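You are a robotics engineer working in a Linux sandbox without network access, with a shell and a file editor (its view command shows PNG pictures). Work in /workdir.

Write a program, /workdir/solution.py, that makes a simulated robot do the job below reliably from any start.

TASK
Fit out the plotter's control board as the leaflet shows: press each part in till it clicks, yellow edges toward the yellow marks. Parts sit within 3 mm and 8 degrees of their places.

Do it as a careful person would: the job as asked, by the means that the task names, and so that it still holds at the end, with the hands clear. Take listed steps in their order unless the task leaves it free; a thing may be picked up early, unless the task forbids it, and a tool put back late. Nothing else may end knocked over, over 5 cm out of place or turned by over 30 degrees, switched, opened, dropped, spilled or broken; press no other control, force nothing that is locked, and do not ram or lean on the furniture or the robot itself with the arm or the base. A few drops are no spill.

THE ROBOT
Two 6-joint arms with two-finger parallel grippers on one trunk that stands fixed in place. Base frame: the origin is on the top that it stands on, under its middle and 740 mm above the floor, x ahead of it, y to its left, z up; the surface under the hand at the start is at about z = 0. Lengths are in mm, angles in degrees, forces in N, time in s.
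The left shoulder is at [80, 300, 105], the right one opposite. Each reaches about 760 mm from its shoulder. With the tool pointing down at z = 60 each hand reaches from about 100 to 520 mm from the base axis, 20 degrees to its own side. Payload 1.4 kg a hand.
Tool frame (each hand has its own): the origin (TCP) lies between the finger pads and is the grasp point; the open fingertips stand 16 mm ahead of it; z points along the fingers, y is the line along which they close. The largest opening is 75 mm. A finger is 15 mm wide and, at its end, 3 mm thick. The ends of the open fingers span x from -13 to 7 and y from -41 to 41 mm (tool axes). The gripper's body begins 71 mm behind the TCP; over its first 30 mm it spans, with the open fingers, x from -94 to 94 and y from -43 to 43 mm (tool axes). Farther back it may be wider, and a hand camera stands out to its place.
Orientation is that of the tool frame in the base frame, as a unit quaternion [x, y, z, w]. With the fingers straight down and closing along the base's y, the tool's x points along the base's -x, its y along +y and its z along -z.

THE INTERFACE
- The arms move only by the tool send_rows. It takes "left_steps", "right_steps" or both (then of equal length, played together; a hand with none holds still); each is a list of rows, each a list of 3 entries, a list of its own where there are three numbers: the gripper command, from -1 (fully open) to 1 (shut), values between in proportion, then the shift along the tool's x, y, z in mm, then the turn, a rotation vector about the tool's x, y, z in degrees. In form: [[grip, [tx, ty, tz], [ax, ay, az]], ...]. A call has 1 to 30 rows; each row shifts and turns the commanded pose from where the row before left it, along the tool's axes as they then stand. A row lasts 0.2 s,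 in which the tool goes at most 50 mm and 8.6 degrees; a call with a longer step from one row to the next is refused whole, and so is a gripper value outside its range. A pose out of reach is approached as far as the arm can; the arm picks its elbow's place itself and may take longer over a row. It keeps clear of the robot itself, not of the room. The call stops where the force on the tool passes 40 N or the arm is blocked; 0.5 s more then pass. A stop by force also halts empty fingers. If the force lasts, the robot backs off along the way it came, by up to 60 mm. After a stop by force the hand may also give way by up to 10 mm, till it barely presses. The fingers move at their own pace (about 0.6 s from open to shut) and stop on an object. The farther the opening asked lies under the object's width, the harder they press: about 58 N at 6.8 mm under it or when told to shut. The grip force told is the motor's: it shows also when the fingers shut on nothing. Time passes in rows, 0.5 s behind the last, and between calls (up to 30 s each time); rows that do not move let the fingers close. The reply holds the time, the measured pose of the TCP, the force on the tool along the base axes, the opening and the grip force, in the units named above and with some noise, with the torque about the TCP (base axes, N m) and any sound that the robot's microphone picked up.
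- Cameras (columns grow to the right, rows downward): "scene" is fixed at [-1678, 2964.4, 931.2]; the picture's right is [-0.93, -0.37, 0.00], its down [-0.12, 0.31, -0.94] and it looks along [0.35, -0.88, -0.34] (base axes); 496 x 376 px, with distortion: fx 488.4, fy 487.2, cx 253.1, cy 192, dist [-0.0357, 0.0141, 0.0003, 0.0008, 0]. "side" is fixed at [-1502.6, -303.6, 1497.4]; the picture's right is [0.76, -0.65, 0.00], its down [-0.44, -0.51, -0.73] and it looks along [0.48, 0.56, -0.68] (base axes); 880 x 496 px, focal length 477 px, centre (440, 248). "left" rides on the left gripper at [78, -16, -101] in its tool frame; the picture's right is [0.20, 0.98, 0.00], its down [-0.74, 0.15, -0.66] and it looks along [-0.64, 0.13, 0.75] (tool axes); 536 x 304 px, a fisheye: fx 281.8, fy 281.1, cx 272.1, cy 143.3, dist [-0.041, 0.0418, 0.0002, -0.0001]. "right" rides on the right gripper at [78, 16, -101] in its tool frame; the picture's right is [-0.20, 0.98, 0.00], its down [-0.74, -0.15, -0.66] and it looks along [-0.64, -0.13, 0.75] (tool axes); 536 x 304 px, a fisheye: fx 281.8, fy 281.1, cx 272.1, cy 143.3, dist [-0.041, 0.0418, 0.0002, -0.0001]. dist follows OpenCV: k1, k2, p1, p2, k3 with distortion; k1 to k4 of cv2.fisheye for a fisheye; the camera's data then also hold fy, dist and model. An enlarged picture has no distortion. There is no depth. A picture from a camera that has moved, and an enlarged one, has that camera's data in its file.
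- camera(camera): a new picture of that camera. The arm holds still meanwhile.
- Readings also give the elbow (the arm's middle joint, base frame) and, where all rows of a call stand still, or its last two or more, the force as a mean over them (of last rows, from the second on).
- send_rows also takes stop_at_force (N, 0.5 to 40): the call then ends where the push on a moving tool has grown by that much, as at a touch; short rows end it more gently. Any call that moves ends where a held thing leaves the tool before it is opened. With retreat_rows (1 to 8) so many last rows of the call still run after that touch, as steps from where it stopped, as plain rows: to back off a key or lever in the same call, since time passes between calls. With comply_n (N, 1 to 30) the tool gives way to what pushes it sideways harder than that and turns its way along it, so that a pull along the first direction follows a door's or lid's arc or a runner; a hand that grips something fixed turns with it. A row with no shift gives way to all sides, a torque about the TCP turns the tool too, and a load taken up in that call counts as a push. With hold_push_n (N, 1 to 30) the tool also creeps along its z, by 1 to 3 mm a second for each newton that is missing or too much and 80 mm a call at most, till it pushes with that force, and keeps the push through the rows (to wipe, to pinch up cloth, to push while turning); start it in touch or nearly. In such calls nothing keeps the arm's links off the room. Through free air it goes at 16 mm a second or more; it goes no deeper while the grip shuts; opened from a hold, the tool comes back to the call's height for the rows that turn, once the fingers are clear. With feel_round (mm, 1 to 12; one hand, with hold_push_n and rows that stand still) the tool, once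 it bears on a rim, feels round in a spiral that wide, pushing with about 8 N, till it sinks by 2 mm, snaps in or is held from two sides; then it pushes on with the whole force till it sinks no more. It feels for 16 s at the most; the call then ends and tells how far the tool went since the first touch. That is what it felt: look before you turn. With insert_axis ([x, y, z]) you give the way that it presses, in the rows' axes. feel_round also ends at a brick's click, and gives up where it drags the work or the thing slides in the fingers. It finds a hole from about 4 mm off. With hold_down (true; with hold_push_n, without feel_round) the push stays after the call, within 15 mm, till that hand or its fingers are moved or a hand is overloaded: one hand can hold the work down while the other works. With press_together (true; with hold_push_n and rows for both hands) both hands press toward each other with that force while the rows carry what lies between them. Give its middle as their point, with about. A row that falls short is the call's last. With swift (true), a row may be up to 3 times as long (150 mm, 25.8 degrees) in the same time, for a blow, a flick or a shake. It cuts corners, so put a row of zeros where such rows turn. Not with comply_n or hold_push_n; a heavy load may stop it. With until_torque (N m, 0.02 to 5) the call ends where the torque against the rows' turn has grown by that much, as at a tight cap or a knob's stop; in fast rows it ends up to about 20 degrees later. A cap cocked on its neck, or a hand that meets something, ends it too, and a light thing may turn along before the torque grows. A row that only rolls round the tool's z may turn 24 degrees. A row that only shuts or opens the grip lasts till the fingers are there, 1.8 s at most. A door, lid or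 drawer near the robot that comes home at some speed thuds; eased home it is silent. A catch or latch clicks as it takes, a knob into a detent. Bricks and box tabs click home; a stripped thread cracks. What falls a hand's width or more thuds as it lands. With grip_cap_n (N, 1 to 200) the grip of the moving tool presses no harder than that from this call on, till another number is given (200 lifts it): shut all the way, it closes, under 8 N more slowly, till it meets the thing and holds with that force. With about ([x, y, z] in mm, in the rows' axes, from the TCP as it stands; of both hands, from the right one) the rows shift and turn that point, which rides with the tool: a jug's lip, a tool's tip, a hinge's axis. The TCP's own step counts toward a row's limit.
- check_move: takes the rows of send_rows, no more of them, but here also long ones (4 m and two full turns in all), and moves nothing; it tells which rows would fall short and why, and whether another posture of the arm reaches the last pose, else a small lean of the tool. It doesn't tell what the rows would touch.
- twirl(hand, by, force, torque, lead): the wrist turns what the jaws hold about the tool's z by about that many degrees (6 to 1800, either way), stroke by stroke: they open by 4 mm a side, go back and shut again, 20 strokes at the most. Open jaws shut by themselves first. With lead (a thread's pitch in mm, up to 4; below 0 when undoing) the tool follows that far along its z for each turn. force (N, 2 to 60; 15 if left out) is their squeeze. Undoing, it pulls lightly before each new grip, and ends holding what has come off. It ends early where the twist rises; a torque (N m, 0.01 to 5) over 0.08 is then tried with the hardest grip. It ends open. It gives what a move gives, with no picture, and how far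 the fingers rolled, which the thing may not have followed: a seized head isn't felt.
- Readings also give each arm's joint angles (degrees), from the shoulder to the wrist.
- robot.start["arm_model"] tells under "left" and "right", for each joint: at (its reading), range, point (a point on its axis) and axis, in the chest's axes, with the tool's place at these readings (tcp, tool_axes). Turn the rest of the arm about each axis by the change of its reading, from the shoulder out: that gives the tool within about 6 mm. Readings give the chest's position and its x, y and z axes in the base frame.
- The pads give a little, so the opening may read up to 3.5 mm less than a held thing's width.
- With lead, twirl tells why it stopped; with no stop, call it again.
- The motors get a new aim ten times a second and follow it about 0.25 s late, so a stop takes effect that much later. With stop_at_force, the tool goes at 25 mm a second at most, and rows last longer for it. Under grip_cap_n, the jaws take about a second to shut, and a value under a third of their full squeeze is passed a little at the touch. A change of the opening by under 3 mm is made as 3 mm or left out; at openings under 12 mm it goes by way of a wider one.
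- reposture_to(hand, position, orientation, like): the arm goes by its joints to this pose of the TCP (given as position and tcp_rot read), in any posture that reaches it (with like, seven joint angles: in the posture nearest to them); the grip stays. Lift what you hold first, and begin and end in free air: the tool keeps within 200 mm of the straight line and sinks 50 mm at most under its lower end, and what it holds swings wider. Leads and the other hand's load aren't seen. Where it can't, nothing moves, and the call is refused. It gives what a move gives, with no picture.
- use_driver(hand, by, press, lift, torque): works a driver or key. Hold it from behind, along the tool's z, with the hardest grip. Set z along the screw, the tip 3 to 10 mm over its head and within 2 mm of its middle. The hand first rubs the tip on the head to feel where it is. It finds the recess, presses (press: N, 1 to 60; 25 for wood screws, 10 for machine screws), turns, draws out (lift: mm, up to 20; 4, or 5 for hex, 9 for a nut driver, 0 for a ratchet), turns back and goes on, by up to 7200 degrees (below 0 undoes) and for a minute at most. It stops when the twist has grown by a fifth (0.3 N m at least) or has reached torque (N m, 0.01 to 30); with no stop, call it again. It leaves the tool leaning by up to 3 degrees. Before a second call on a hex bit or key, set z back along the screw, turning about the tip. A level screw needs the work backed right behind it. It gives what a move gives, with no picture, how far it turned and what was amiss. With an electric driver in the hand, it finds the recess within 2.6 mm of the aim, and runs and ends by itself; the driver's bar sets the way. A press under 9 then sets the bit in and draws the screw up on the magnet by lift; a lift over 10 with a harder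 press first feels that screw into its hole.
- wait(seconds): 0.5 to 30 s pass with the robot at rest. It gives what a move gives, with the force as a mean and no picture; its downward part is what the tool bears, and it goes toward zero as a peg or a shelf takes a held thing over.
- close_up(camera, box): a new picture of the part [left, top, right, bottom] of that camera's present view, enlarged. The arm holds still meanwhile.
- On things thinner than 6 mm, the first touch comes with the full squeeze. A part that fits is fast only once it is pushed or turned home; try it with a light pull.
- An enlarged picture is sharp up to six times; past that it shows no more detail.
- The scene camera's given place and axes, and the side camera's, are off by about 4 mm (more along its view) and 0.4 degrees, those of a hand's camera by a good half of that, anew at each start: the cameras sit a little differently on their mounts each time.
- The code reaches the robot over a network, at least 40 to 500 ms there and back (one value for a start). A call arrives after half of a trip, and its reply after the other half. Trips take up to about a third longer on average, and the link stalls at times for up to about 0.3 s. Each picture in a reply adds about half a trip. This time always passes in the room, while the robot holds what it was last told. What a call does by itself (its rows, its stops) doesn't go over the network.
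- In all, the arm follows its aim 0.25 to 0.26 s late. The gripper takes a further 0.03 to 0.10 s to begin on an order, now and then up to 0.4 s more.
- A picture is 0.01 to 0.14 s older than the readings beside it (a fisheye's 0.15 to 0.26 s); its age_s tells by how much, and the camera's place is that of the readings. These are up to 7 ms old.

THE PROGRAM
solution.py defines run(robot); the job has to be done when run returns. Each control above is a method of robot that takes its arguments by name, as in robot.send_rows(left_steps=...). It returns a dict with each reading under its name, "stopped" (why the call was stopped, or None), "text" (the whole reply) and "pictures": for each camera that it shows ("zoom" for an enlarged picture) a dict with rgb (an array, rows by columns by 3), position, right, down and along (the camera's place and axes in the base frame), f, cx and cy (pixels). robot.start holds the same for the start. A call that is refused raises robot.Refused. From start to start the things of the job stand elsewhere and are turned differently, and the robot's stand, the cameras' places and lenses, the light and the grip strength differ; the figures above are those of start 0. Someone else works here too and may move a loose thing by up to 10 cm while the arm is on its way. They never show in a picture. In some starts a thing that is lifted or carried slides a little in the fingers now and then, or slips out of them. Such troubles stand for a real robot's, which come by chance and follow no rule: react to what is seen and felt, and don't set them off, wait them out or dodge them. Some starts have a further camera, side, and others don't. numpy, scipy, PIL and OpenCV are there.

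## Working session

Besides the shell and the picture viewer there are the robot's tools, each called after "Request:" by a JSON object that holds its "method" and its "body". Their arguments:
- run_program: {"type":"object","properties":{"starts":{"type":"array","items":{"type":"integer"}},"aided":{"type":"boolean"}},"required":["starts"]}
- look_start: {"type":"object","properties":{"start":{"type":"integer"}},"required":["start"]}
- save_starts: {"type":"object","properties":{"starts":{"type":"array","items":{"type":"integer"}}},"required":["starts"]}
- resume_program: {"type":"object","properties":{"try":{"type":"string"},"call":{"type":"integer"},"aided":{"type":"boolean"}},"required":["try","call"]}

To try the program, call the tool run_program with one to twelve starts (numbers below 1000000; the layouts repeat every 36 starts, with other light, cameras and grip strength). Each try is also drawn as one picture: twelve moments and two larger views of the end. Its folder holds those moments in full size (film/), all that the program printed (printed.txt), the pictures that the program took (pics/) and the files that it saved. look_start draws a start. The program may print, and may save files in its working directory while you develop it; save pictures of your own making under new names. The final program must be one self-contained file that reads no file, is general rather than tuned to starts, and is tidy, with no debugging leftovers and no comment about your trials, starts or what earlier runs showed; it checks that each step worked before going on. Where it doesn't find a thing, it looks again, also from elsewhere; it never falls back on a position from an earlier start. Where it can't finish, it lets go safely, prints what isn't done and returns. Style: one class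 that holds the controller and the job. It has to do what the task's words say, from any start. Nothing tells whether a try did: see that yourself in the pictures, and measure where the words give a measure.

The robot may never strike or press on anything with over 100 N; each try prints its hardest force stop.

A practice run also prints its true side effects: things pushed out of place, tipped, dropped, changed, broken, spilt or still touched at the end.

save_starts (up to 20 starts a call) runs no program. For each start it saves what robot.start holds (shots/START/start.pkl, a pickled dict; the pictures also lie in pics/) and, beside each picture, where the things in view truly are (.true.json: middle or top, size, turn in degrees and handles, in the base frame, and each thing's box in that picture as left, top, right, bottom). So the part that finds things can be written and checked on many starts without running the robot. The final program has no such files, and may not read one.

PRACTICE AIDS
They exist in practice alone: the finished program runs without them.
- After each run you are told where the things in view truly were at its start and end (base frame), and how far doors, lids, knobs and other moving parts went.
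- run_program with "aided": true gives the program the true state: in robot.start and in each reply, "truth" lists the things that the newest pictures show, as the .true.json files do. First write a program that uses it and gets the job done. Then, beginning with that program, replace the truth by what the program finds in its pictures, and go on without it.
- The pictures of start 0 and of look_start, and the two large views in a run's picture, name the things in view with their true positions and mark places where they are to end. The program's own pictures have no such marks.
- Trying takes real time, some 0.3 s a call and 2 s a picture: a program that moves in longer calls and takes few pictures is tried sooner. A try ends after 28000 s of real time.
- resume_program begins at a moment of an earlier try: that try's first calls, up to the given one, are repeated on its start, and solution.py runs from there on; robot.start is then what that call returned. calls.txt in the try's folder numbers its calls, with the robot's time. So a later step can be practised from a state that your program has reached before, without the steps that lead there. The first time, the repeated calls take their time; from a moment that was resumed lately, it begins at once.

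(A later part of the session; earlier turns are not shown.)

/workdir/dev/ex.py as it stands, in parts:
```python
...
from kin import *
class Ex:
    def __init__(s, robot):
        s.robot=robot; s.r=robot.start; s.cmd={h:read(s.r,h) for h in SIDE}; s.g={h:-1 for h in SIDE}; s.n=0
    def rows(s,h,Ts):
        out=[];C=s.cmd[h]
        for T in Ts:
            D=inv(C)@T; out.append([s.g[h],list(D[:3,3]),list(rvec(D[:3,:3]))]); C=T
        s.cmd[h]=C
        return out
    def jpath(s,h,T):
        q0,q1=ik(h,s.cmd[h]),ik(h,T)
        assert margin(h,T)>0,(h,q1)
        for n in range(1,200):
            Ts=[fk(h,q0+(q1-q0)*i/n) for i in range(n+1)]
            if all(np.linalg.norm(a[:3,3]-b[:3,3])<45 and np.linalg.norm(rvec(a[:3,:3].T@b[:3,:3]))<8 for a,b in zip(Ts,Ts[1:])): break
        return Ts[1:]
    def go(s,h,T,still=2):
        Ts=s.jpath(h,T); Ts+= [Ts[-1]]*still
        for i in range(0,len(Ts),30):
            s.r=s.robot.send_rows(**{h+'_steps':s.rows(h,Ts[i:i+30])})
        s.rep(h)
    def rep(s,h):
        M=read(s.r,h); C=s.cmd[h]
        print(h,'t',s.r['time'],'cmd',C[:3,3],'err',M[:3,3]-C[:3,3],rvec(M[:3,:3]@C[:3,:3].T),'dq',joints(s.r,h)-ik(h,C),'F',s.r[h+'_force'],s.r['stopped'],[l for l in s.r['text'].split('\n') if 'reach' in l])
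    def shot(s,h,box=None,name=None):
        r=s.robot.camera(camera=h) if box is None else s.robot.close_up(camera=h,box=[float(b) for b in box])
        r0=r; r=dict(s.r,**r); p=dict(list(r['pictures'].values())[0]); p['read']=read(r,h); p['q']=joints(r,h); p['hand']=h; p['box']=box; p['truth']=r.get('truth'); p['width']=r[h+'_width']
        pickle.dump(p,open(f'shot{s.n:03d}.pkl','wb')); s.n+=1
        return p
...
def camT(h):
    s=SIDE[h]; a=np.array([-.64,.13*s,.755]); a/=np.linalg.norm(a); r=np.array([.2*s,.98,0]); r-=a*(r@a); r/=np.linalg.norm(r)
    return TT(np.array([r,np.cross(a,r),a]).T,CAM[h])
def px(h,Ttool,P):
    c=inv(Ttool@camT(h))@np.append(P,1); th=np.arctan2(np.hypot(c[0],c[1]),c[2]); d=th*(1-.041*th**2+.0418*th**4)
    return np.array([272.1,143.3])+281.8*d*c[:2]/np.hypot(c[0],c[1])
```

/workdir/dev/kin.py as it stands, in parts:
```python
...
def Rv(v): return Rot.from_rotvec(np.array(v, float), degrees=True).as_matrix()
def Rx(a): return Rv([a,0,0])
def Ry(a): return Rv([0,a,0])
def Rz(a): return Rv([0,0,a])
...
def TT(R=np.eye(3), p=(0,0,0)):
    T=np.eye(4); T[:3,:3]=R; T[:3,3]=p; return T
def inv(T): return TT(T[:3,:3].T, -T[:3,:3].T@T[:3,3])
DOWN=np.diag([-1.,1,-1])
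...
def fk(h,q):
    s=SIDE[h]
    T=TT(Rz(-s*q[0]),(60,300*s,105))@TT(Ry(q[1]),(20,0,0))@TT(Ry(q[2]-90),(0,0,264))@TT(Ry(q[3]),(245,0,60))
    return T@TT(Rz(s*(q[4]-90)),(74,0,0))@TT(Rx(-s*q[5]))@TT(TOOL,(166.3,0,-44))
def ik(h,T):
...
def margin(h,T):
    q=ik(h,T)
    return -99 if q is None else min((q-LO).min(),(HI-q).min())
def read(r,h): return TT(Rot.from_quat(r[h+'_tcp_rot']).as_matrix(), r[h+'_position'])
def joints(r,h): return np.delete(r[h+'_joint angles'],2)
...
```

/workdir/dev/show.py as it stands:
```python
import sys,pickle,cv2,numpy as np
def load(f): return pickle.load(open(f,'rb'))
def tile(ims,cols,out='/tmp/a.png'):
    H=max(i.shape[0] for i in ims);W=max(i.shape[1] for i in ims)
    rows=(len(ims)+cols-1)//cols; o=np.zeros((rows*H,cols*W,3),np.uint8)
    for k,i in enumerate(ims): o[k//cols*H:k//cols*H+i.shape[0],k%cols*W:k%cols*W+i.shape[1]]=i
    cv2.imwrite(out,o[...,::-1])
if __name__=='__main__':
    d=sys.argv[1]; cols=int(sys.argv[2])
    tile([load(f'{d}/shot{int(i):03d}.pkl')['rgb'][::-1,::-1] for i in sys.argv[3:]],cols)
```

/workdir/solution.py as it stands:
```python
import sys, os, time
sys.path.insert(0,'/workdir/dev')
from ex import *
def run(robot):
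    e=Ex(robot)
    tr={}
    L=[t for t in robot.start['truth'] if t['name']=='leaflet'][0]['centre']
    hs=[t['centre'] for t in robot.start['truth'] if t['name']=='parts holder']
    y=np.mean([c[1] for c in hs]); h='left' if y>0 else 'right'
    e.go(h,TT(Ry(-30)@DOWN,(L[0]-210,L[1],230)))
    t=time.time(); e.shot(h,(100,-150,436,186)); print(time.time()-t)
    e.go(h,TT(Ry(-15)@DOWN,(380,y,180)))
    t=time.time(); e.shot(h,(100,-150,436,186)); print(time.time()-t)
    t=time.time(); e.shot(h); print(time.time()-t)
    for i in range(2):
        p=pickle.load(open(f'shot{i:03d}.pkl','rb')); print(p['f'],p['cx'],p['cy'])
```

```bash
ls -la --time-style=full-iso /workdir/runs/*/printed.txt /workdir/runs/*/solution.py | tail -12
```

```text
-rw-r--r-- 1 agent agent  769 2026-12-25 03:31:11.137726948 +0000 /workdir/runs/005_start0/printed.txt
-rw-r--r-- 1 agent agent  946 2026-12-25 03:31:06.678729966 +0000 /workdir/runs/005_start0/solution.py
-rw-r--r-- 1 agent agent 1442 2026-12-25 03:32:08.661729698 +0000 /workdir/runs/006_start0/printed.txt
-rw-r--r-- 1 agent agent  983 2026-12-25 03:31:47.315896580 +0000 /workdir/runs/006_start0/solution.py
-rw-r--r-- 1 agent agent  609 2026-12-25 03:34:27.213736321 +0000 /workdir/runs/007_start1/printed.txt
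-rw-r--r-- 1 agent agent  723 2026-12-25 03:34:26.414987056 +0000 /workdir/runs/007_start1/solution.py
-rw-r--r-- 1 agent agent 1046 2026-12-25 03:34:28.666283480 +0000 /workdir/runs/007_start2/printed.txt
-rw-r--r-- 1 agent agent  723 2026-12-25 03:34:25.985733896 +0000 /workdir/runs/007_start2/solution.py
-rw-r--r-- 1 agent agent 1046 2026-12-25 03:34:27.621736341 +0000 /workdir/runs/007_start4/printed.txt
-rw-r--r-- 1 agent agent  723 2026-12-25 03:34:25.353636054 +0000 /workdir/runs/007_start4/solution.py
-rw-r--r-- 1 agent agent 1052 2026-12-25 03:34:24.537736193 +0000 /workdir/runs/007_start5/printed.txt
-rw-r--r-- 1 agent agent  723 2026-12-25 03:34:21.815881862 +0000 /workdir/runs/007_start5/solution.py
```

```bash
cd /workdir; cat >> dev/ex.py <<'EOF'
def aim(h,P,dist,pix=(272,60),pref=None,zmin=70,tilts=range(-60,31,5),yaws=range(-60,61,10)):
    C=camT(h); u=(np.array(pix)-(272.1,143.3))/281.8; th=np.linalg.norm(u); ray=np.append(np.sin(th)*u/th,np.cos(th))
    pt=(C@np.append(ray*dist,1))[:3]; best=None
    for t in tilts:
        for y in yaws:
            R=Rz(y)@Ry(t)@DOWN; T=TT(R,np.array(P)-R@pt)
            if margin(h,T)<3 or T[2,3]<zmin: continue
            c=abs(t-(pref or (30,0))[0])+0.5*abs(y-(pref or (30,0))[1])
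            if best is None or c<best[0]: best=(c,T)
    return None if best is None else best[1]
def sq(c,s):
    x=np.clip(c[0]-s/2,0,536-s);y=np.clip(c[1]-s/2,0,304-s); return (x,y,x+s,y+s)
EOF
sed -i "s/        s.rep(h)/        if s.verbose: s.rep(h)/; s/^class Ex:/class Ex:\n    verbose=False/" dev/ex.py
cat > solution.py <<'EOF'
import sys, os, time
sys.path.insert(0,'/workdir/dev')
from ex import *
def run(robot):
    e=Ex(robot)
    L=[t for t in robot.start['truth'] if t['name']=='leaflet'][0]['centre']
    hs=[t['centre'] for t in robot.start['truth'] if t['name']=='parts holder']
    y=np.mean([c[1] for c in hs]); h='left' if y>0 else 'right'
    e.go(h,aim(h,L,420,(272,70),(-35,0),zmin=200))
    t=time.time(); e.shot(h,(120,0,424,304)); print(time.time()-t)
    e.go(h,aim(h,(310,y,10),330,(272,60)))
    t=time.time(); e.shot(h,(120,0,424,304)); print(time.time()-t)
    t=time.time(); e.shot(h); print(time.time()-t)
EOF
```

```text
(no output)
```

Request:
{"method": "run_program", "body": {"starts": [1,4,5], "aided": true}}

```text
start 1: the program ran to its end; ended at 6 s after 5 calls; force stops 0; side effects: none; picture: runs/008_start1/film.png
truly, at the start (base frame, mm): controller module middle [377.0, -157.0, 20.0], turned 37.0 degrees; display module middle [581.0, -356.0, 8.0], turned -18.0 degrees; stepper driver module middle [335.0, 318.0, 13.0], turned 119.0 degrees; stepper driver module middle [453.0, -13.0, 13.0], turned 110.0 degrees; purple fuse middle [464.0, 87.0, 2.0], turned -132.0 degrees; relay middle [164.0, -177.0, 8.0], turned -11.0 degrees; motor plug middle [453.0, -233.0, 7.0], turned 147.0 degrees; motor plug middle [434.0, -309.0, 7.0], turned -78.0 degrees; motor plug middle [485.0, -485.0, 7.0], turned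 -6.0 degrees; power plug middle [329.0, -244.0, 11.0], turned 88.0 degrees; menu knob middle [480.0, -129.0, 9.0], turned 80.0 degrees; parts holder middle [315.0, -390.0, 8.0], turned -90.0 degrees; parts holder middle [315.0, 150.0, 8.0], turned -90.0 degrees; leaflet middle [647.0, -30.0, 133.0], turned -93.0 degrees
truly, at the end (base frame, mm): controller module middle [377.0, -157.0, 20.0], turned 37.0 degrees; display module middle [581.0, -356.0, 8.0], turned -18.0 degrees; stepper driver module middle [335.0, 318.0, 13.0], turned 119.0 degrees; stepper driver module middle [453.0, -13.0, 13.0], turned 110.0 degrees; stepper driver module middle [148.0, 196.0, 13.0], turned -138.0 degrees; purple fuse middle [464.0, 87.0, 2.0], turned -132.0 degrees; relay middle [164.0, -177.0, 8.0], turned -11.0 degrees; motor plug middle [453.0, -233.0, 7.0], turned 147.0 degrees; motor plug middle [434.0, -309.0, 7.0], turned -78.0 degrees; motor plug middle [485.0, -485.0, 7.0], turned -6.0 degrees; power plug middle [329.0, -244.0, 11.0], turned 88.0 degrees; menu knob middle [480.0, -129.0, 9.0], turned 80.0 degrees; parts holder middle [315.0, 150.0, 8.0], turned -90.0 degrees; parts holder middle [315.0, -390.0, 8.0], turned -90.0 degrees; leaflet middle [647.0, -30.0, 133.0], turned -93.0 degrees
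1.1318731307983398
1.2262024879455566
0.9816694259643555

start 4: the program ran to its end; ended at 5 s after 5 calls; force stops 0; side effects: none; picture: runs/008_start4/film.png
truly, at the start (base frame, mm): stepper driver module middle [505.0, 343.0, 13.0], turned 175.0 degrees; stepper driver module middle [232.0, 411.0, 12.0], turned -67.0 degrees; stepper driver module middle [406.0, 450.0, 13.0], turned 31.0 degrees; purple fuse middle [275.0, 546.0, 7.0], turned -80.0 degrees; relay middle [508.0, 182.0, 8.0], turned 128.0 degrees; motor plug middle [446.0, 121.0, 7.0], turned -108.0 degrees; motor plug middle [509.0, 22.0, 7.0], turned 54.0 degrees; motor plug middle [460.0, 34.0, 7.0], turned 170.0 degrees; power plug middle [495.0, 110.0, 6.0], turned 151.0 degrees; menu knob middle [455.0, 234.0, 9.0], turned -16.0 degrees; parts holder middle [255.0, 467.0, 8.0], turned -108.0 degrees; leaflet middle [664.0, 245.0, 133.0], turned -90.0 degrees; parts holder middle [315.0, -40.0, 8.0], turned -90.0 degrees
truly, at the end (base frame, mm): display module middle [171.0, 197.0, 8.0], turned -78.0 degrees; stepper driver module middle [505.0, 343.0, 13.0], turned 175.0 degrees; stepper driver module middle [232.0, 411.0, 12.0], turned -67.0 degrees; stepper driver module middle [406.0, 450.0, 13.0], turned 31.0 degrees; purple fuse middle [275.0, 546.0, 7.0], turned -80.0 degrees; relay middle [508.0, 182.0, 8.0], turned 128.0 degrees; motor plug middle [446.0, 121.0, 7.0], turned -108.0 degrees; motor plug middle [509.0, 22.0, 7.0], turned 54.0 degrees; motor plug middle [460.0, 34.0, 7.0], turned 170.0 degrees; power plug middle [495.0, 110.0, 6.0], turned 151.0 degrees; menu knob middle [455.0, 234.0, 9.0], turned -16.0 degrees; parts holder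 middle [315.0, -40.0, 8.0], turned -90.0 degrees; parts holder middle [255.0, 467.0, 8.0], turned -108.0 degrees
1.1351661682128906
0.8557262420654297
0.8560833930969238

start 5: the program ran to its end; ended at 5 s after 5 calls; force stops 0; side effects: none; picture: runs/008_start5/film.png
truly, at the start (base frame, mm): controller module middle [395.0, 66.0, 19.0], turned 166.0 degrees; display module middle [188.0, -157.0, 8.0], turned 156.0 degrees; stepper driver module middle [454.0, -83.0, 13.0], turned 42.0 degrees; stepper driver module middle [488.0, -67.0, 13.0], turned -80.0 degrees; purple fuse middle [487.0, -93.0, 2.0], turned 160.0 degrees; relay middle [426.0, -236.0, 8.0], turned -165.0 degrees; motor plug middle [348.0, -316.0, 7.0], turned -133.0 degrees; motor plug middle [353.0, -168.0, 21.0], turned -120.0 degrees; motor plug middle [310.0, -592.0, 7.0], turned 154.0 degrees; power plug middle [496.0, -265.0, 6.0], turned 42.0 degrees; menu knob middle [491.0, -413.0, 9.0], turned 157.0 degrees; parts holder middle [315.0, -440.0, 8.0], turned -90.0 degrees; parts holder middle [377.0, 128.0, 8.0], turned -61.0 degrees; leaflet middle [638.0, -139.0, 133.0], turned -85.0 degrees
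truly, at the end (base frame, mm): controller module middle [395.0, 66.0, 19.0], turned 166.0 degrees; display module middle [188.0, -157.0, 8.0], turned 156.0 degrees; stepper driver module middle [454.0, -83.0, 13.0], turned 42.0 degrees; stepper driver module middle [136.0, -8.0, 13.0], turned -40.0 degrees; stepper driver module middle [488.0, -67.0, 13.0], turned -80.0 degrees; purple fuse middle [487.0, -93.0, 2.0], turned 160.0 degrees; relay middle [426.0, -236.0, 8.0], turned -165.0 degrees; motor plug middle [348.0, -316.0, 7.0], turned -133.0 degrees; motor plug middle [353.0, -168.0, 21.0], turned -120.0 degrees; motor plug middle [310.0, -592.0, 7.0], turned 154.0 degrees; power plug middle [496.0, -265.0, 6.0], turned 42.0 degrees; menu knob middle [491.0, -413.0, 9.0], turned 157.0 degrees; parts holder middle [377.0, 128.0, 8.0], turned -61.0 degrees; parts holder middle [315.0, -440.0, 8.0], turned -90.0 degrees; leaflet middle [638.0, -139.0, 133.0], turned -85.0 degrees
1.1883323192596436
1.0154948234558105
0.8875300884246826
```

```bash
cd /workdir; python3 -c "
import sys; sys.path.insert(0,'dev')
from show import *
tile([load(f'runs/008_start{s}/shot{i:03d}.pkl')['rgb'][::-1,::-1] for i in (0,1) for s in (1,4,5)],3)"
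```

```text
(no output)
```

View /tmp/a.png

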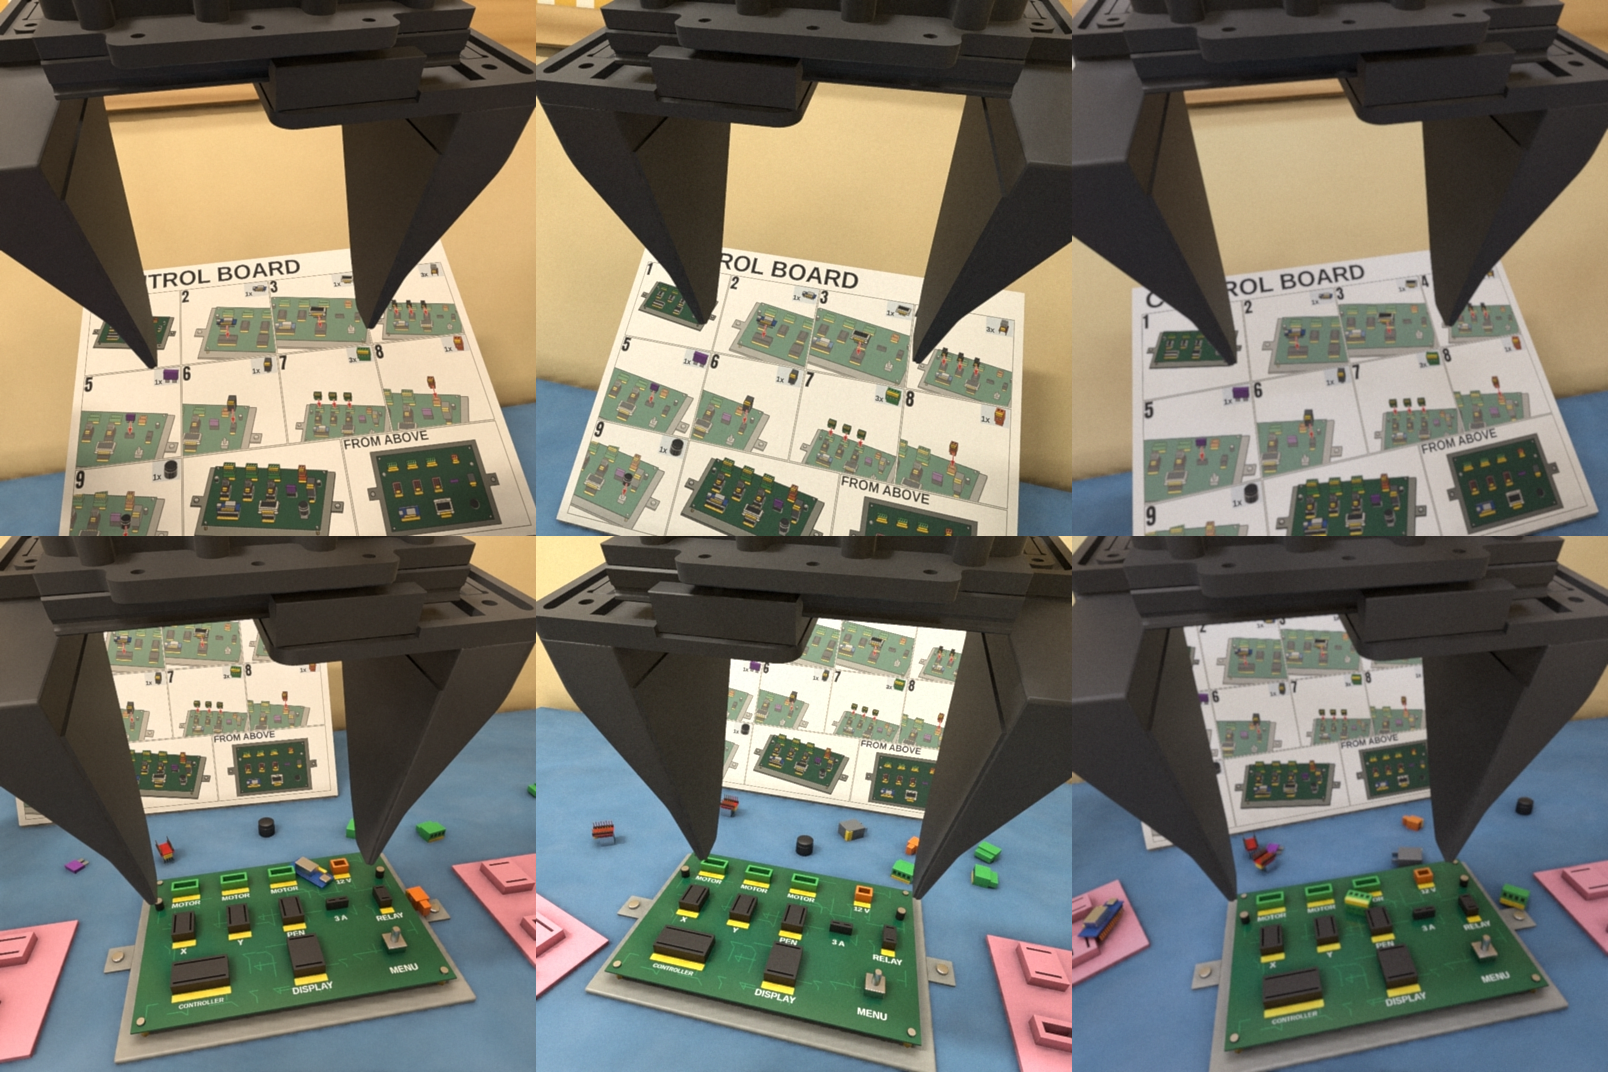

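```bash
cd /workdir; cat >> dev/ex.py <<'EOF'
def aimfrom(h,P,Cpos,pix=(272,60),rolls=range(-180,180,5),zmin=60):
    """tool pose with the camera at Cpos and P at pixel pix; best joint margin"""
    C=camT(h); u=(np.array(pix)-(272.1,143.3))/281.8; th=np.linalg.norm(u); ray=np.append(np.sin(th)*u/th,np.cos(th))
    d=np.array(P,float)-Cpos; d/=np.linalg.norm(d)
    R0=Rot.align_vectors([d],[ray])[0].as_matrix(); best=(-99,None)
    for a in rolls:
        T=TT(Rv(d*a)@R0,Cpos)@inv(C)
        m=min(margin(h,T),(T[2,3]-zmin))
        if m>best[0]: best=(m,T)
    return best
EOF
python3 - <<'EOF'
import sys; sys.path.insert(0,'dev')
from ex import *
for R,p in [(Ry(-60)@DOWN,(420,130,200)),(Rz(-45)@Ry(-60)@DOWN,(380,100,200)),(Rx(-90)@DOWN,(330,50,200))]:
    T=TT(R,p); print(margin('left',T),ik('left',T))
    c=(T@[-30,0,-60,1])[:3]
    for ax in (0,1):
        for sg in (1,-1):
            m,U=aimfrom('right',c,c+sg*300*T[:3,ax]); print(ax,sg,m,None if U is None else (U[:3,3],U[:3,2]))
EOF
```

```text
57.77512753906444 [ 35.54  -8.74 112.92  21.17 120.22  19.66]
0 1 -42.44448580301855 (array([321.94, 121.64,  88.73]), array([0.12, 0.11, 0.99]))
0 -1 -99 None
1 1 -99 None
1 -1 44.66734509669208 (array([362.66, -45.39, 280.43]), array([ 0.26,  0.91, -0.31]))
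55.0479302606267 [ 25.95 -16.61 119.95  18.08  73.58  -9.8 ]
0 1 -48.33517079835684 (array([301.67, 161.73,  89.3 ]), array([0.2 , 0.01, 0.98]))
0 -1 -99 None
1 1 -99 None
1 -1 60.65856322356865 (array([237.03,  -5.06, 286.14]), array([ 0.56,  0.74, -0.38]))
12.925738481328423 [ 14.93   8.91 135.95 -54.86  14.93  90.  ]
0 1 21.23962228972536 (array([184.61,  95.48, 228.32]), array([ 0.91,  0.18, -0.36]))
0 -1 -99 None
1 1 -52.54123834282797 (array([328.17, 109.89,  24.61]), array([ 0.41, -0.  ,  0.91]))
1 -1 -99 None
```

```bash
cd /workdir; cat > solution.py <<'EOF'
import sys, os, time
sys.path.insert(0,'/workdir/dev')
from ex import *
def run(robot):
    e=Ex(robot)
    T=TT(Ry(-80)@DOWN,(440,150,220))
    e.go('left',T)
    q=ik('left',T)
    c=(T@[-35,0,-70,1])[:3]
    m,U=aimfrom('right',c,c-330*T[:3,1],pix=(272,70)); e.go('right',U)
    for roll in (0,90,-90):
        q2=q.copy(); q2[5]=np.clip(q[5]+roll,-115,115)
        for g in (-1,1):
            e.g['left']=g
            e.go('left',fk('left',q2),still=5)
            p=e.shot('right',sq((272,70),190))
            pickle.dump(read(e.r,'left'),open(f'other{e.n-1}.pkl','wb'))
            if g==1:
                e.shot('left',sq((272,150),200))
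                e.shot('right',sq(px('right',read(e.r,'right'),(read(e.r,'left')@[0,0,-20,1])[:3]),90))
                pickle.dump(read(e.r,'left'),open(f'other{e.n-1}.pkl','wb'))
EOF
```

```text
(no output)
```

Request:
{"method": "run_program", "body": {"starts": [1], "aided": true}}

```text
start 1: the program ran to its end; ended at 32 s after 20 calls; force stops 0; side effects: none; picture: runs/009_start1/film.png
truly, at the start (base frame, mm): controller module middle [377.0, -157.0, 20.0], turned 37.0 degrees; display module middle [581.0, -356.0, 8.0], turned -18.0 degrees; stepper driver module middle [335.0, 318.0, 13.0], turned 119.0 degrees; stepper driver module middle [453.0, -13.0, 13.0], turned 110.0 degrees; purple fuse middle [464.0, 87.0, 2.0], turned -132.0 degrees; relay middle [164.0, -177.0, 8.0], turned -11.0 degrees; motor plug middle [453.0, -233.0, 7.0], turned 147.0 degrees; motor plug middle [434.0, -309.0, 7.0], turned -78.0 degrees; motor plug middle [485.0, -485.0, 7.0], turned -6.0 degrees; power plug middle [329.0, -244.0, 11.0], turned 88.0 degrees; menu knob middle [480.0, -129.0, 9.0], turned 80.0 degrees; parts holder middle [315.0, -390.0, 8.0], turned -90.0 degrees; parts holder middle [315.0, 150.0, 8.0], turned -90.0 degrees; leaflet middle [647.0, -30.0, 133.0], turned -93.0 degrees
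truly, at the end (base frame, mm): display module middle [581.0, -356.0, 8.0], turned -18.0 degrees; stepper driver module middle [335.0, 318.0, 13.0], turned 119.0 degrees; stepper driver module middle [453.0, -13.0, 13.0], turned 110.0 degrees; stepper driver module middle [148.0, 196.0, 13.0], turned -138.0 degrees; purple fuse middle [464.0, 87.0, 2.0], turned -132.0 degrees; relay middle [164.0, -177.0, 8.0], turned -11.0 degrees; motor plug middle [485.0, -485.0, 7.0], turned -6.0 degrees; menu knob middle [480.0, -129.0, 9.0], turned 80.0 degrees; parts holder middle [315.0, 150.0, 8.0], turned -90.0 degrees; leaflet middle [647.0, -30.0, 133.0], turned -93.0 degrees; parts holder middle [315.0, -390.0, 8.0], turned -90.0 degrees
```

```bash
cd /workdir; python3 dev/show.py runs/009_start1 3 0 1 3 4 5 7 8 11 2
```

```text
(no output)
```

View /tmp/a.png

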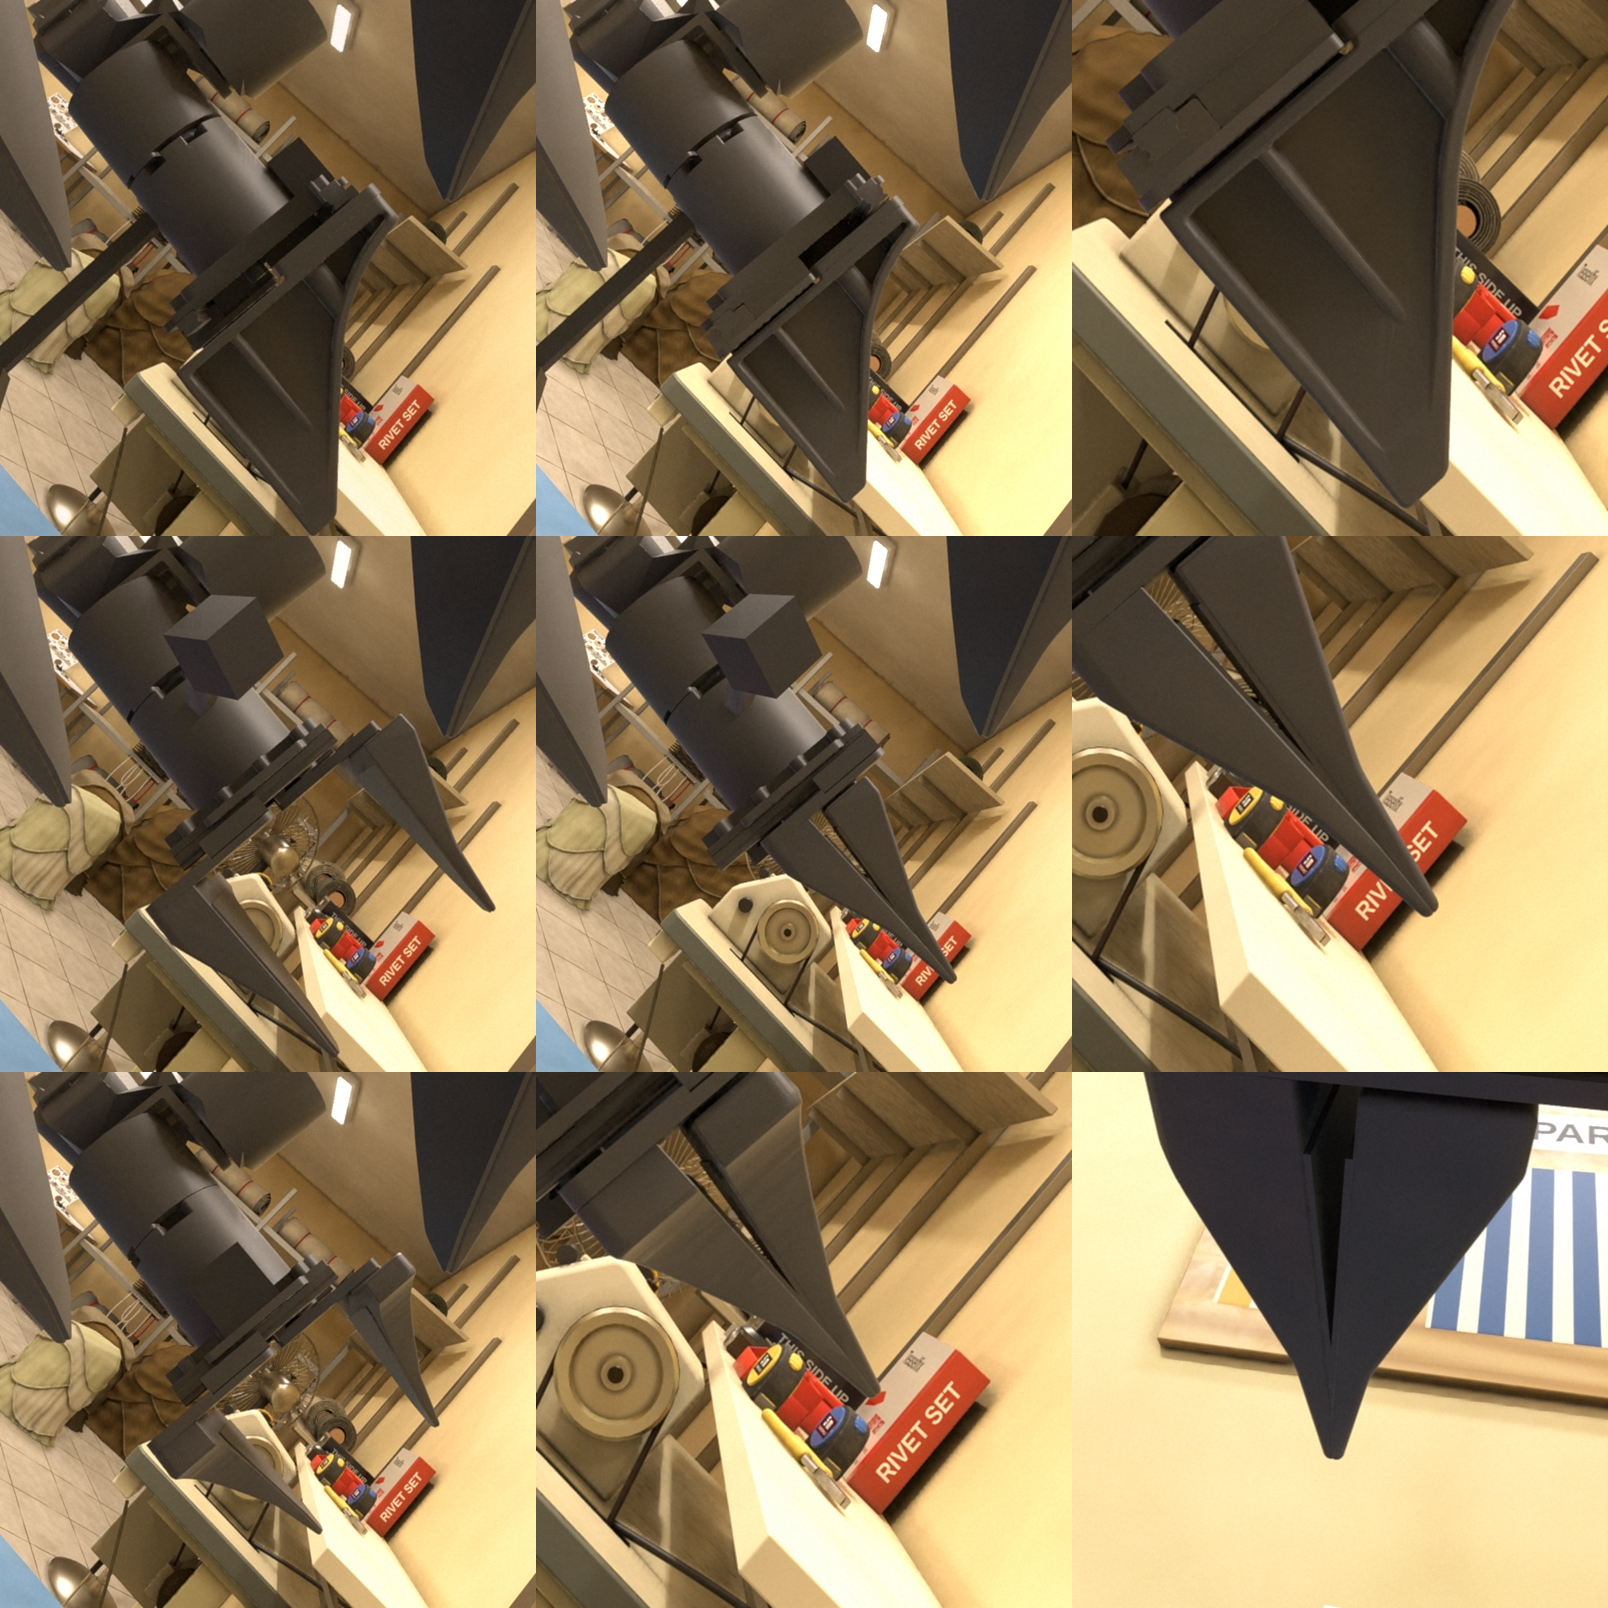

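```bash
cd /workdir; cat > dev/rect.py <<'EOF'
from kin import *
from show import *
def camof(p): return TT(np.array([p['right'],p['down'],p['along']]).T,p['position'])
def rect(p,Tcam,Tplane,x0,x1,y0,y1,s,grid=10,lab=True):
    X,Y=np.meshgrid(np.arange(x0,x1,1/s),np.arange(y0,y1,1/s))
    M=inv(Tcam)@Tplane; P=np.stack([X,Y,0*X,0*X+1],-1)@M.T
    u=p['f']*P[...,0]/P[...,2]+p['cx']-.5; v=p['f']*P[...,1]/P[...,2]+p['cy']-.5
    im=cv2.remap(p['rgb'],u.astype('f4'),v.astype('f4'),cv2.INTER_CUBIC)
    im=(255*(im/255.)**.7).astype('u1')
    if grid:
      o=im.copy()
      for x in np.arange(np.ceil(x0/grid)*grid,x1,grid):
        cv2.line(o,(int((x-x0)*s),0),(int((x-x0)*s),9999),(0,255,255),1)
      for y in np.arange(np.ceil(y0/grid)*grid,y1,grid):
        cv2.line(o,(0,int((y-y0)*s)),(9999,int((y-y0)*s)),(0,255,255),1)
      im=cv2.addWeighted(im,.75,o,.25,0)
      for x in np.arange(np.ceil(x0/grid/2)*grid*2,x1,2*grid): cv2.putText(im,f'{x:g}',(int((x-x0)*s)-8,12),0,.4,(255,0,0))
      for y in np.arange(np.ceil(y0/grid/2)*grid*2,y1,2*grid): cv2.putText(im,f'{y:g}',(0,int((y-y0)*s)+4),0,.4,(255,0,0))
    return im
EOF
cd dev; python3 -c "
from rect import *
d='../runs/009_start1/'
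XZ=TT(np.array([[1,0,0],[0,0,1],[0,-1,0]]).T); YZ=TT(np.array([[0,1,0],[0,0,1],[1,0,0]]).T)
ims=[]
for i,P,rg in [(1,XZ@TT(p=(0,0,5)),(-120,110,-190,30,3.2)),(5,YZ@TT(p=(0,0,0)),(-110,110,-190,30,3.2)),(3,XZ@TT(p=(0,0,2)),(-65,30,-70,25,7.5)),(7,YZ,(-45,50,-70,25,7.5))]:
    p=load(d+f'shot{i:03d}.pkl'); L=load(d+f'other{i}.pkl'); print((inv(L)@camof(p))[:3,3])
    ims.append(rect(p,camof(p),L@P,*rg))
tile(ims,2)
"
```

```text
[ -36.05 -329.83  -69.53]
[287.75   6.58 -69.29]
[ -36.05 -329.83  -69.53]
[287.75   6.58 -69.29]
```

View /tmp/a.png

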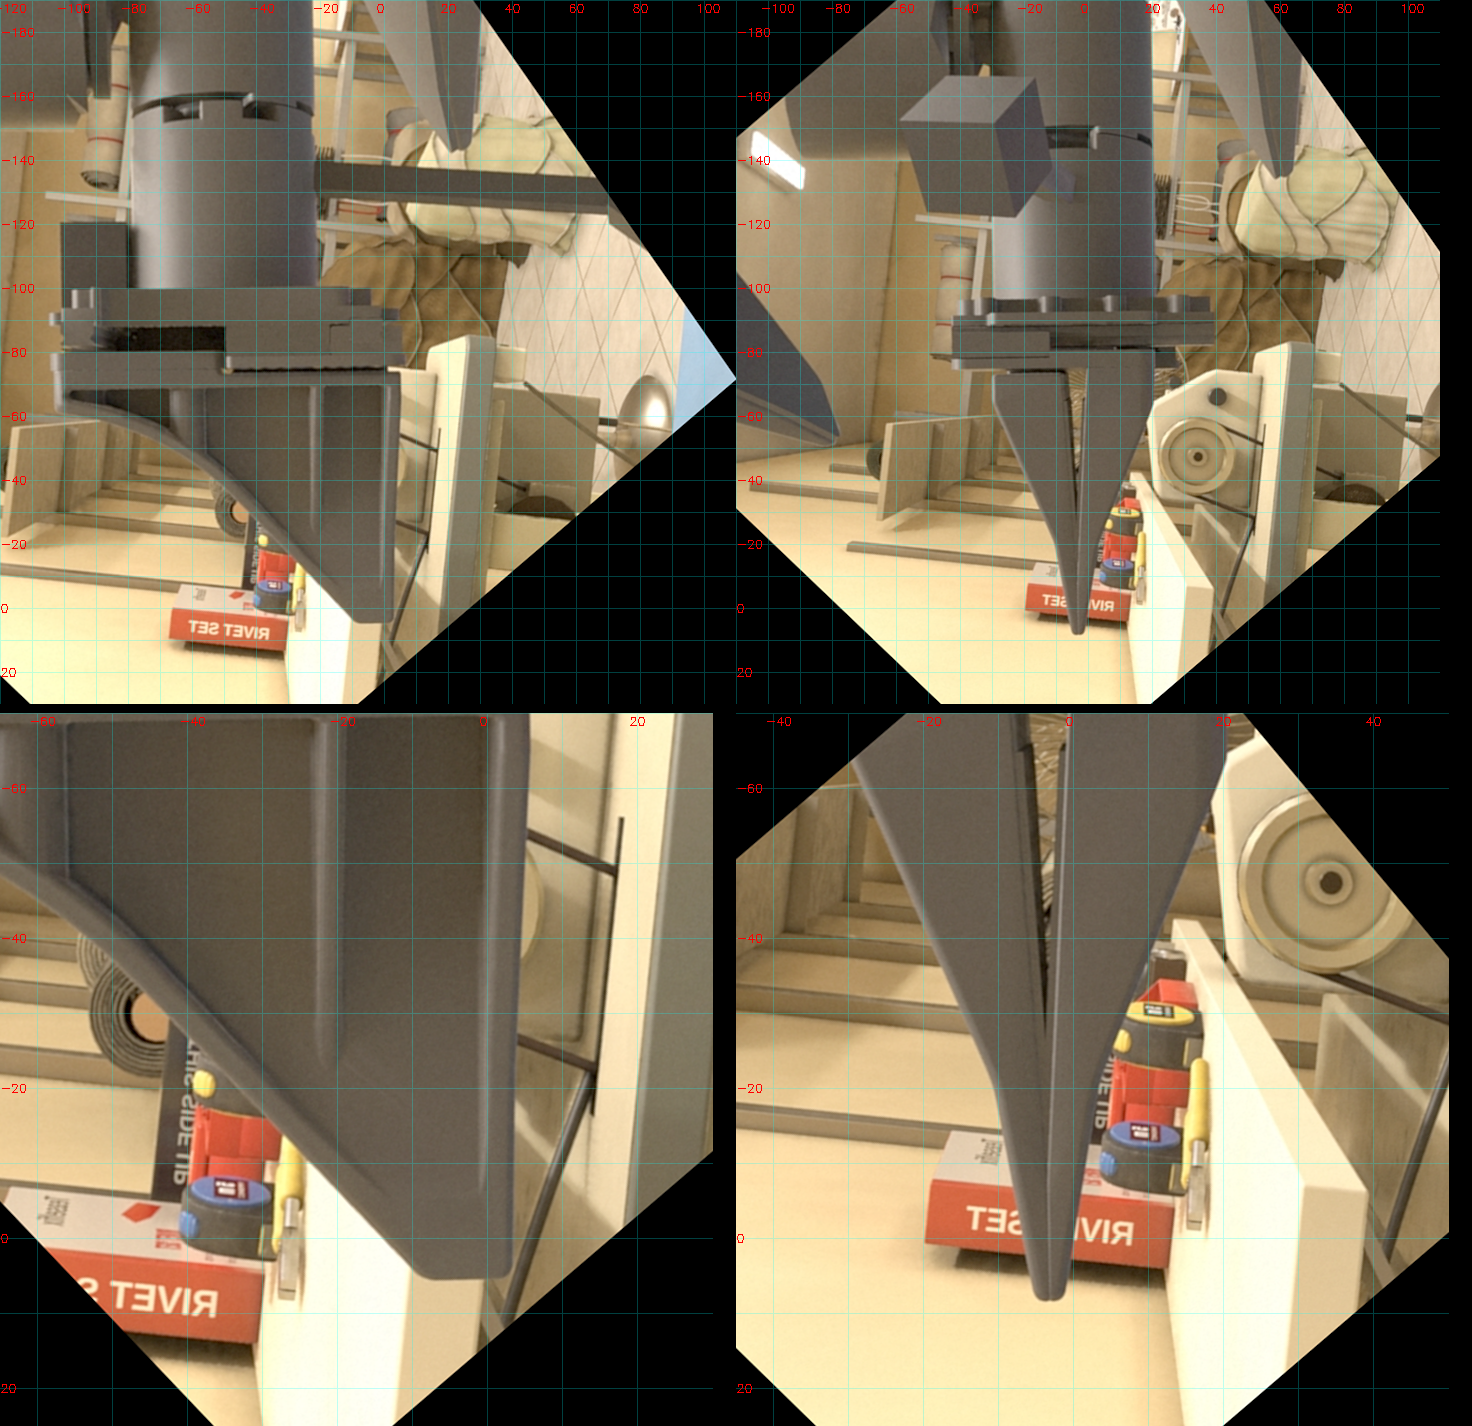

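```bash
cd /workdir; cat > solution.py <<'EOF'
import sys, os, time, json, cv2
sys.path.insert(0,'/workdir/dev')
from ex import *
def run(robot):
    e=Ex(robot)
    things=[t for t in robot.start['truth'] if t['name'] not in ('leaflet','parts holder')]
    home=dict(e.cmd); last=None
    things.sort(key=lambda t:t['centre'][1])
    for t in things:
        P=np.array(t['centre']); h='left' if P[1]>0 else 'right'
        if last and last!=h: e.go(last,home[last])
        last=h
        done=[]
        for pref in ((20,-70),(20,70),(-20,0)):
            T=aim(h,P,175,(272,50),pref,zmin=68,yaws=range(-90,91,10))
            if T is None or T[0,3]>545 or any(np.abs(T-U).max()<1 for U in done): continue
            done.append(T)
            e.go(h,T,still=3)
            c=px(h,read(e.r,h),P); box=sq(c,110)
            p=e.shot(h,box)
            im=cv2.GaussianBlur(p['rgb'],(0,0),3).astype(float); ch=im/im.sum(2,keepdims=True)
            d=np.linalg.norm(ch-np.median(ch.reshape(-1,3),0),axis=2)>0.06
            n,lab,st,cen=cv2.connectedComponentsWithStats(cv2.morphologyEx(d.astype('u1'),cv2.MORPH_CLOSE,np.ones((15,15))))
            ks=[k for k in range(1,n) if 3000<st[k,4]<90000]
            if not ks: continue
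            k=min(ks,key=lambda k:np.linalg.norm(cen[k]-268))
            u=(np.array([st[k,0]+st[k,2]/2,st[k,1]+st[k,3]/2])-(p['cx'],p['cy']))/p['f']; r=np.linalg.norm(u); th=np.arctan(r)
            c=np.array([272.1,143.3])+281.8*th*(1-.041*th**2+.0418*th**4)*u/r
            e.shot(h,sq(c,85 if t['size'][0]>30 else 64))
            json.dump(t,open(f'thing{e.n-1:03d}.json','w'))
EOF
```

```text
(no output)
```

Request:
{"method": "run_program", "body": {"starts": [1,3,8], "aided": true}}

```text
start 1: the program ran to its end; ended at 125 s after 77 calls; force stops 0; side effects: none; picture: runs/010_start1/film.png
truly, at the start (base frame, mm): controller module middle [377.0, -157.0, 20.0], turned 37.0 degrees; display module middle [581.0, -356.0, 8.0], turned -18.0 degrees; stepper driver module middle [335.0, 318.0, 13.0], turned 119.0 degrees; stepper driver module middle [453.0, -13.0, 13.0], turned 110.0 degrees; purple fuse middle [464.0, 87.0, 2.0], turned -132.0 degrees; relay middle [164.0, -177.0, 8.0], turned -11.0 degrees; motor plug middle [453.0, -233.0, 7.0], turned 147.0 degrees; motor plug middle [434.0, -309.0, 7.0], turned -78.0 degrees; motor plug middle [485.0, -485.0, 7.0], turned -6.0 degrees; power plug middle [329.0, -244.0, 11.0], turned 88.0 degrees; menu knob middle [480.0, -129.0, 9.0], turned 80.0 degrees; parts holder middle [315.0, -390.0, 8.0], turned -90.0 degrees; parts holder middle [315.0, 150.0, 8.0], turned -90.0 degrees; leaflet middle [647.0, -30.0, 133.0], turned -93.0 degrees
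truly, at the end (base frame, mm): controller module middle [377.0, -157.0, 20.0], turned 37.0 degrees; display module middle [581.0, -356.0, 8.0], turned -18.0 degrees; stepper driver module middle [335.0, 318.0, 13.0], turned 119.0 degrees; stepper driver module middle [453.0, -13.0, 13.0], turned 110.0 degrees; purple fuse middle [464.0, 87.0, 2.0], turned -132.0 degrees; relay middle [164.0, -177.0, 8.0], turned -11.0 degrees; motor plug middle [453.0, -233.0, 7.0], turned 147.0 degrees; motor plug middle [434.0, -309.0, 7.0], turned -78.0 degrees; motor plug middle [485.0, -485.0, 7.0], turned -6.0 degrees; power plug middle [329.0, -244.0, 11.0], turned 88.0 degrees; menu knob middle [480.0, -129.0, 9.0], turned 80.0 degrees; parts holder middle [315.0, -390.0, 8.0], turned -90.0 degrees; parts holder middle [315.0, 150.0, 8.0], turned -90.0 degrees; leaflet middle [647.0, -30.0, 133.0], turned -93.0 degrees

start 3: the program ran to its end; ended at 130 s after 86 calls; force stops 0; side effects: none; picture: runs/010_start3/film.png
truly, at the start (base frame, mm): controller module middle [293.0, 189.0, 9.0], turned 95.0 degrees; display module middle [349.0, -134.0, 8.0], turned -106.0 degrees; stepper driver module middle [344.0, 160.0, 11.0], turned 89.0 degrees; stepper driver module middle [437.0, 378.0, 13.0], turned 147.0 degrees; relay middle [398.0, -153.0, 8.0], turned 11.0 degrees; motor plug middle [413.0, -331.0, 7.0], turned 6.0 degrees; motor plug middle [307.0, -62.0, 21.0], turned 27.0 degrees; motor plug middle [462.0, -158.0, 7.0], turned 176.0 degrees; power plug middle [445.0, 37.0, 6.0], turned -70.0 degrees; menu knob middle [462.0, 129.0, 9.0], turned 111.0 degrees; parts holder middle [315.0, 300.0, 8.0], turned -90.0 degrees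; parts holder middle [315.0, -240.0, 8.0], turned -90.0 degrees; leaflet middle [638.0, 63.0, 133.0], turned -95.0 degrees
truly, at the end (base frame, mm): controller module middle [293.0, 189.0, 9.0], turned 95.0 degrees; display module middle [349.0, -134.0, 8.0], turned -106.0 degrees; stepper driver module middle [344.0, 160.0, 11.0], turned 89.0 degrees; stepper driver module middle [437.0, 378.0, 13.0], turned 147.0 degrees; relay middle [398.0, -153.0, 8.0], turned 11.0 degrees; motor plug middle [413.0, -331.0, 7.0], turned 6.0 degrees; motor plug middle [307.0, -62.0, 21.0], turned 27.0 degrees; motor plug middle [462.0, -158.0, 7.0], turned 176.0 degrees; power plug middle [445.0, 37.0, 6.0], turned -70.0 degrees; menu knob middle [462.0, 129.0, 9.0], turned 111.0 degrees; parts holder middle [315.0, -240.0, 8.0], turned -90.0 degrees; parts holder middle [315.0, 300.0, 8.0], turned -90.0 degrees; leaflet middle [638.0, 63.0, 133.0], turned -95.0 degrees

start 8: the program ran to its end; ended at 141 s after 94 calls; force stops 0; side effects: none; picture: runs/010_start8/film.png
truly, at the start (base frame, mm): controller module middle [399.0, 101.0, 9.0], turned 105.0 degrees; display module middle [454.0, -125.0, 8.0], turned -50.0 degrees; stepper driver module middle [419.0, -43.0, 13.0], turned 76.0 degrees; stepper driver module middle [415.0, 229.0, 13.0], turned -40.0 degrees; stepper driver module middle [334.0, 441.0, 13.0], turned 123.0 degrees; purple fuse middle [373.0, 178.0, 2.0], turned -13.0 degrees; relay middle [386.0, -164.0, 8.0], turned 19.0 degrees; motor plug middle [346.0, 42.0, 21.0], turned 27.0 degrees; motor plug middle [398.0, -262.0, 7.0], turned 114.0 degrees; motor plug middle [307.0, 69.0, 21.0], turned -85.0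 degrees; power plug middle [356.0, -87.0, 11.0], turned 68.0 degrees; menu knob middle [230.0, -366.0, 9.0], turned 15.0 degrees; parts holder middle [265.0, 300.0, 8.0], turned -90.0 degrees; parts holder middle [265.0, -240.0, 8.0], turned -90.0 degrees; leaflet middle [611.0, 98.0, 133.0], turned -91.0 degrees
truly, at the end (base frame, mm): controller module middle [399.0, 101.0, 9.0], turned 105.0 degrees; display module middle [454.0, -125.0, 8.0], turned -50.0 degrees; stepper driver module middle [419.0, -43.0, 13.0], turned 76.0 degrees; stepper driver module middle [415.0, 229.0, 13.0], turned -40.0 degrees; stepper driver module middle [334.0, 441.0, 13.0], turned 123.0 degrees; purple fuse middle [373.0, 178.0, 2.0], turned -13.0 degrees; relay middle [386.0, -164.0, 8.0], turned 19.0 degrees; motor plug middle [346.0, 42.0, 21.0], turned 27.0 degrees; motor plug middle [398.0, -262.0, 7.0], turned 114.0 degrees; motor plug middle [307.0, 69.0, 21.0], turned -85.0 degrees; power plug middle [356.0, -87.0, 11.0], turned 68.0 degrees; menu knob middle [230.0, -366.0, 9.0], turned 15.0 degrees; parts holder middle [265.0, 300.0, 8.0], turned -90.0 degrees; parts holder middle [265.0, -240.0, 8.0], turned -90.0 degrees; leaflet middle [611.0, 98.0, 133.0], turned -91.0 degrees
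```

```bash
cd /workdir; cat > dev/byname.py <<'EOF'
import sys,glob,json
from show import *
def shots(name,pat='runs/010_*'):
    out=[]
    for f in sorted(glob.glob('/workdir/'+pat+'/thing*.json')):
        t=json.load(open(f))
        if name in t['name']: out.append((f.replace('thing','shot').replace('.json','.pkl'),t))
    return out
if __name__=='__main__':
    ims=[]
    for nm in sys.argv[3:]:
      for k,(f,t) in enumerate(shots(nm)):
        im=load(f)['rgb'][::-1,::-1].copy(); s=int(sys.argv[2]); im=cv2.resize(im,(s,s),interpolation=cv2.INTER_AREA); cv2.putText(im,str(k),(3,20),0,.7,(255,255,0),2); ims.append(im)
    print(len(ims)); tile(ims,int(sys.argv[1]))
EOF
python3 dev/byname.py 5 330 controller display
```

```text
11
```

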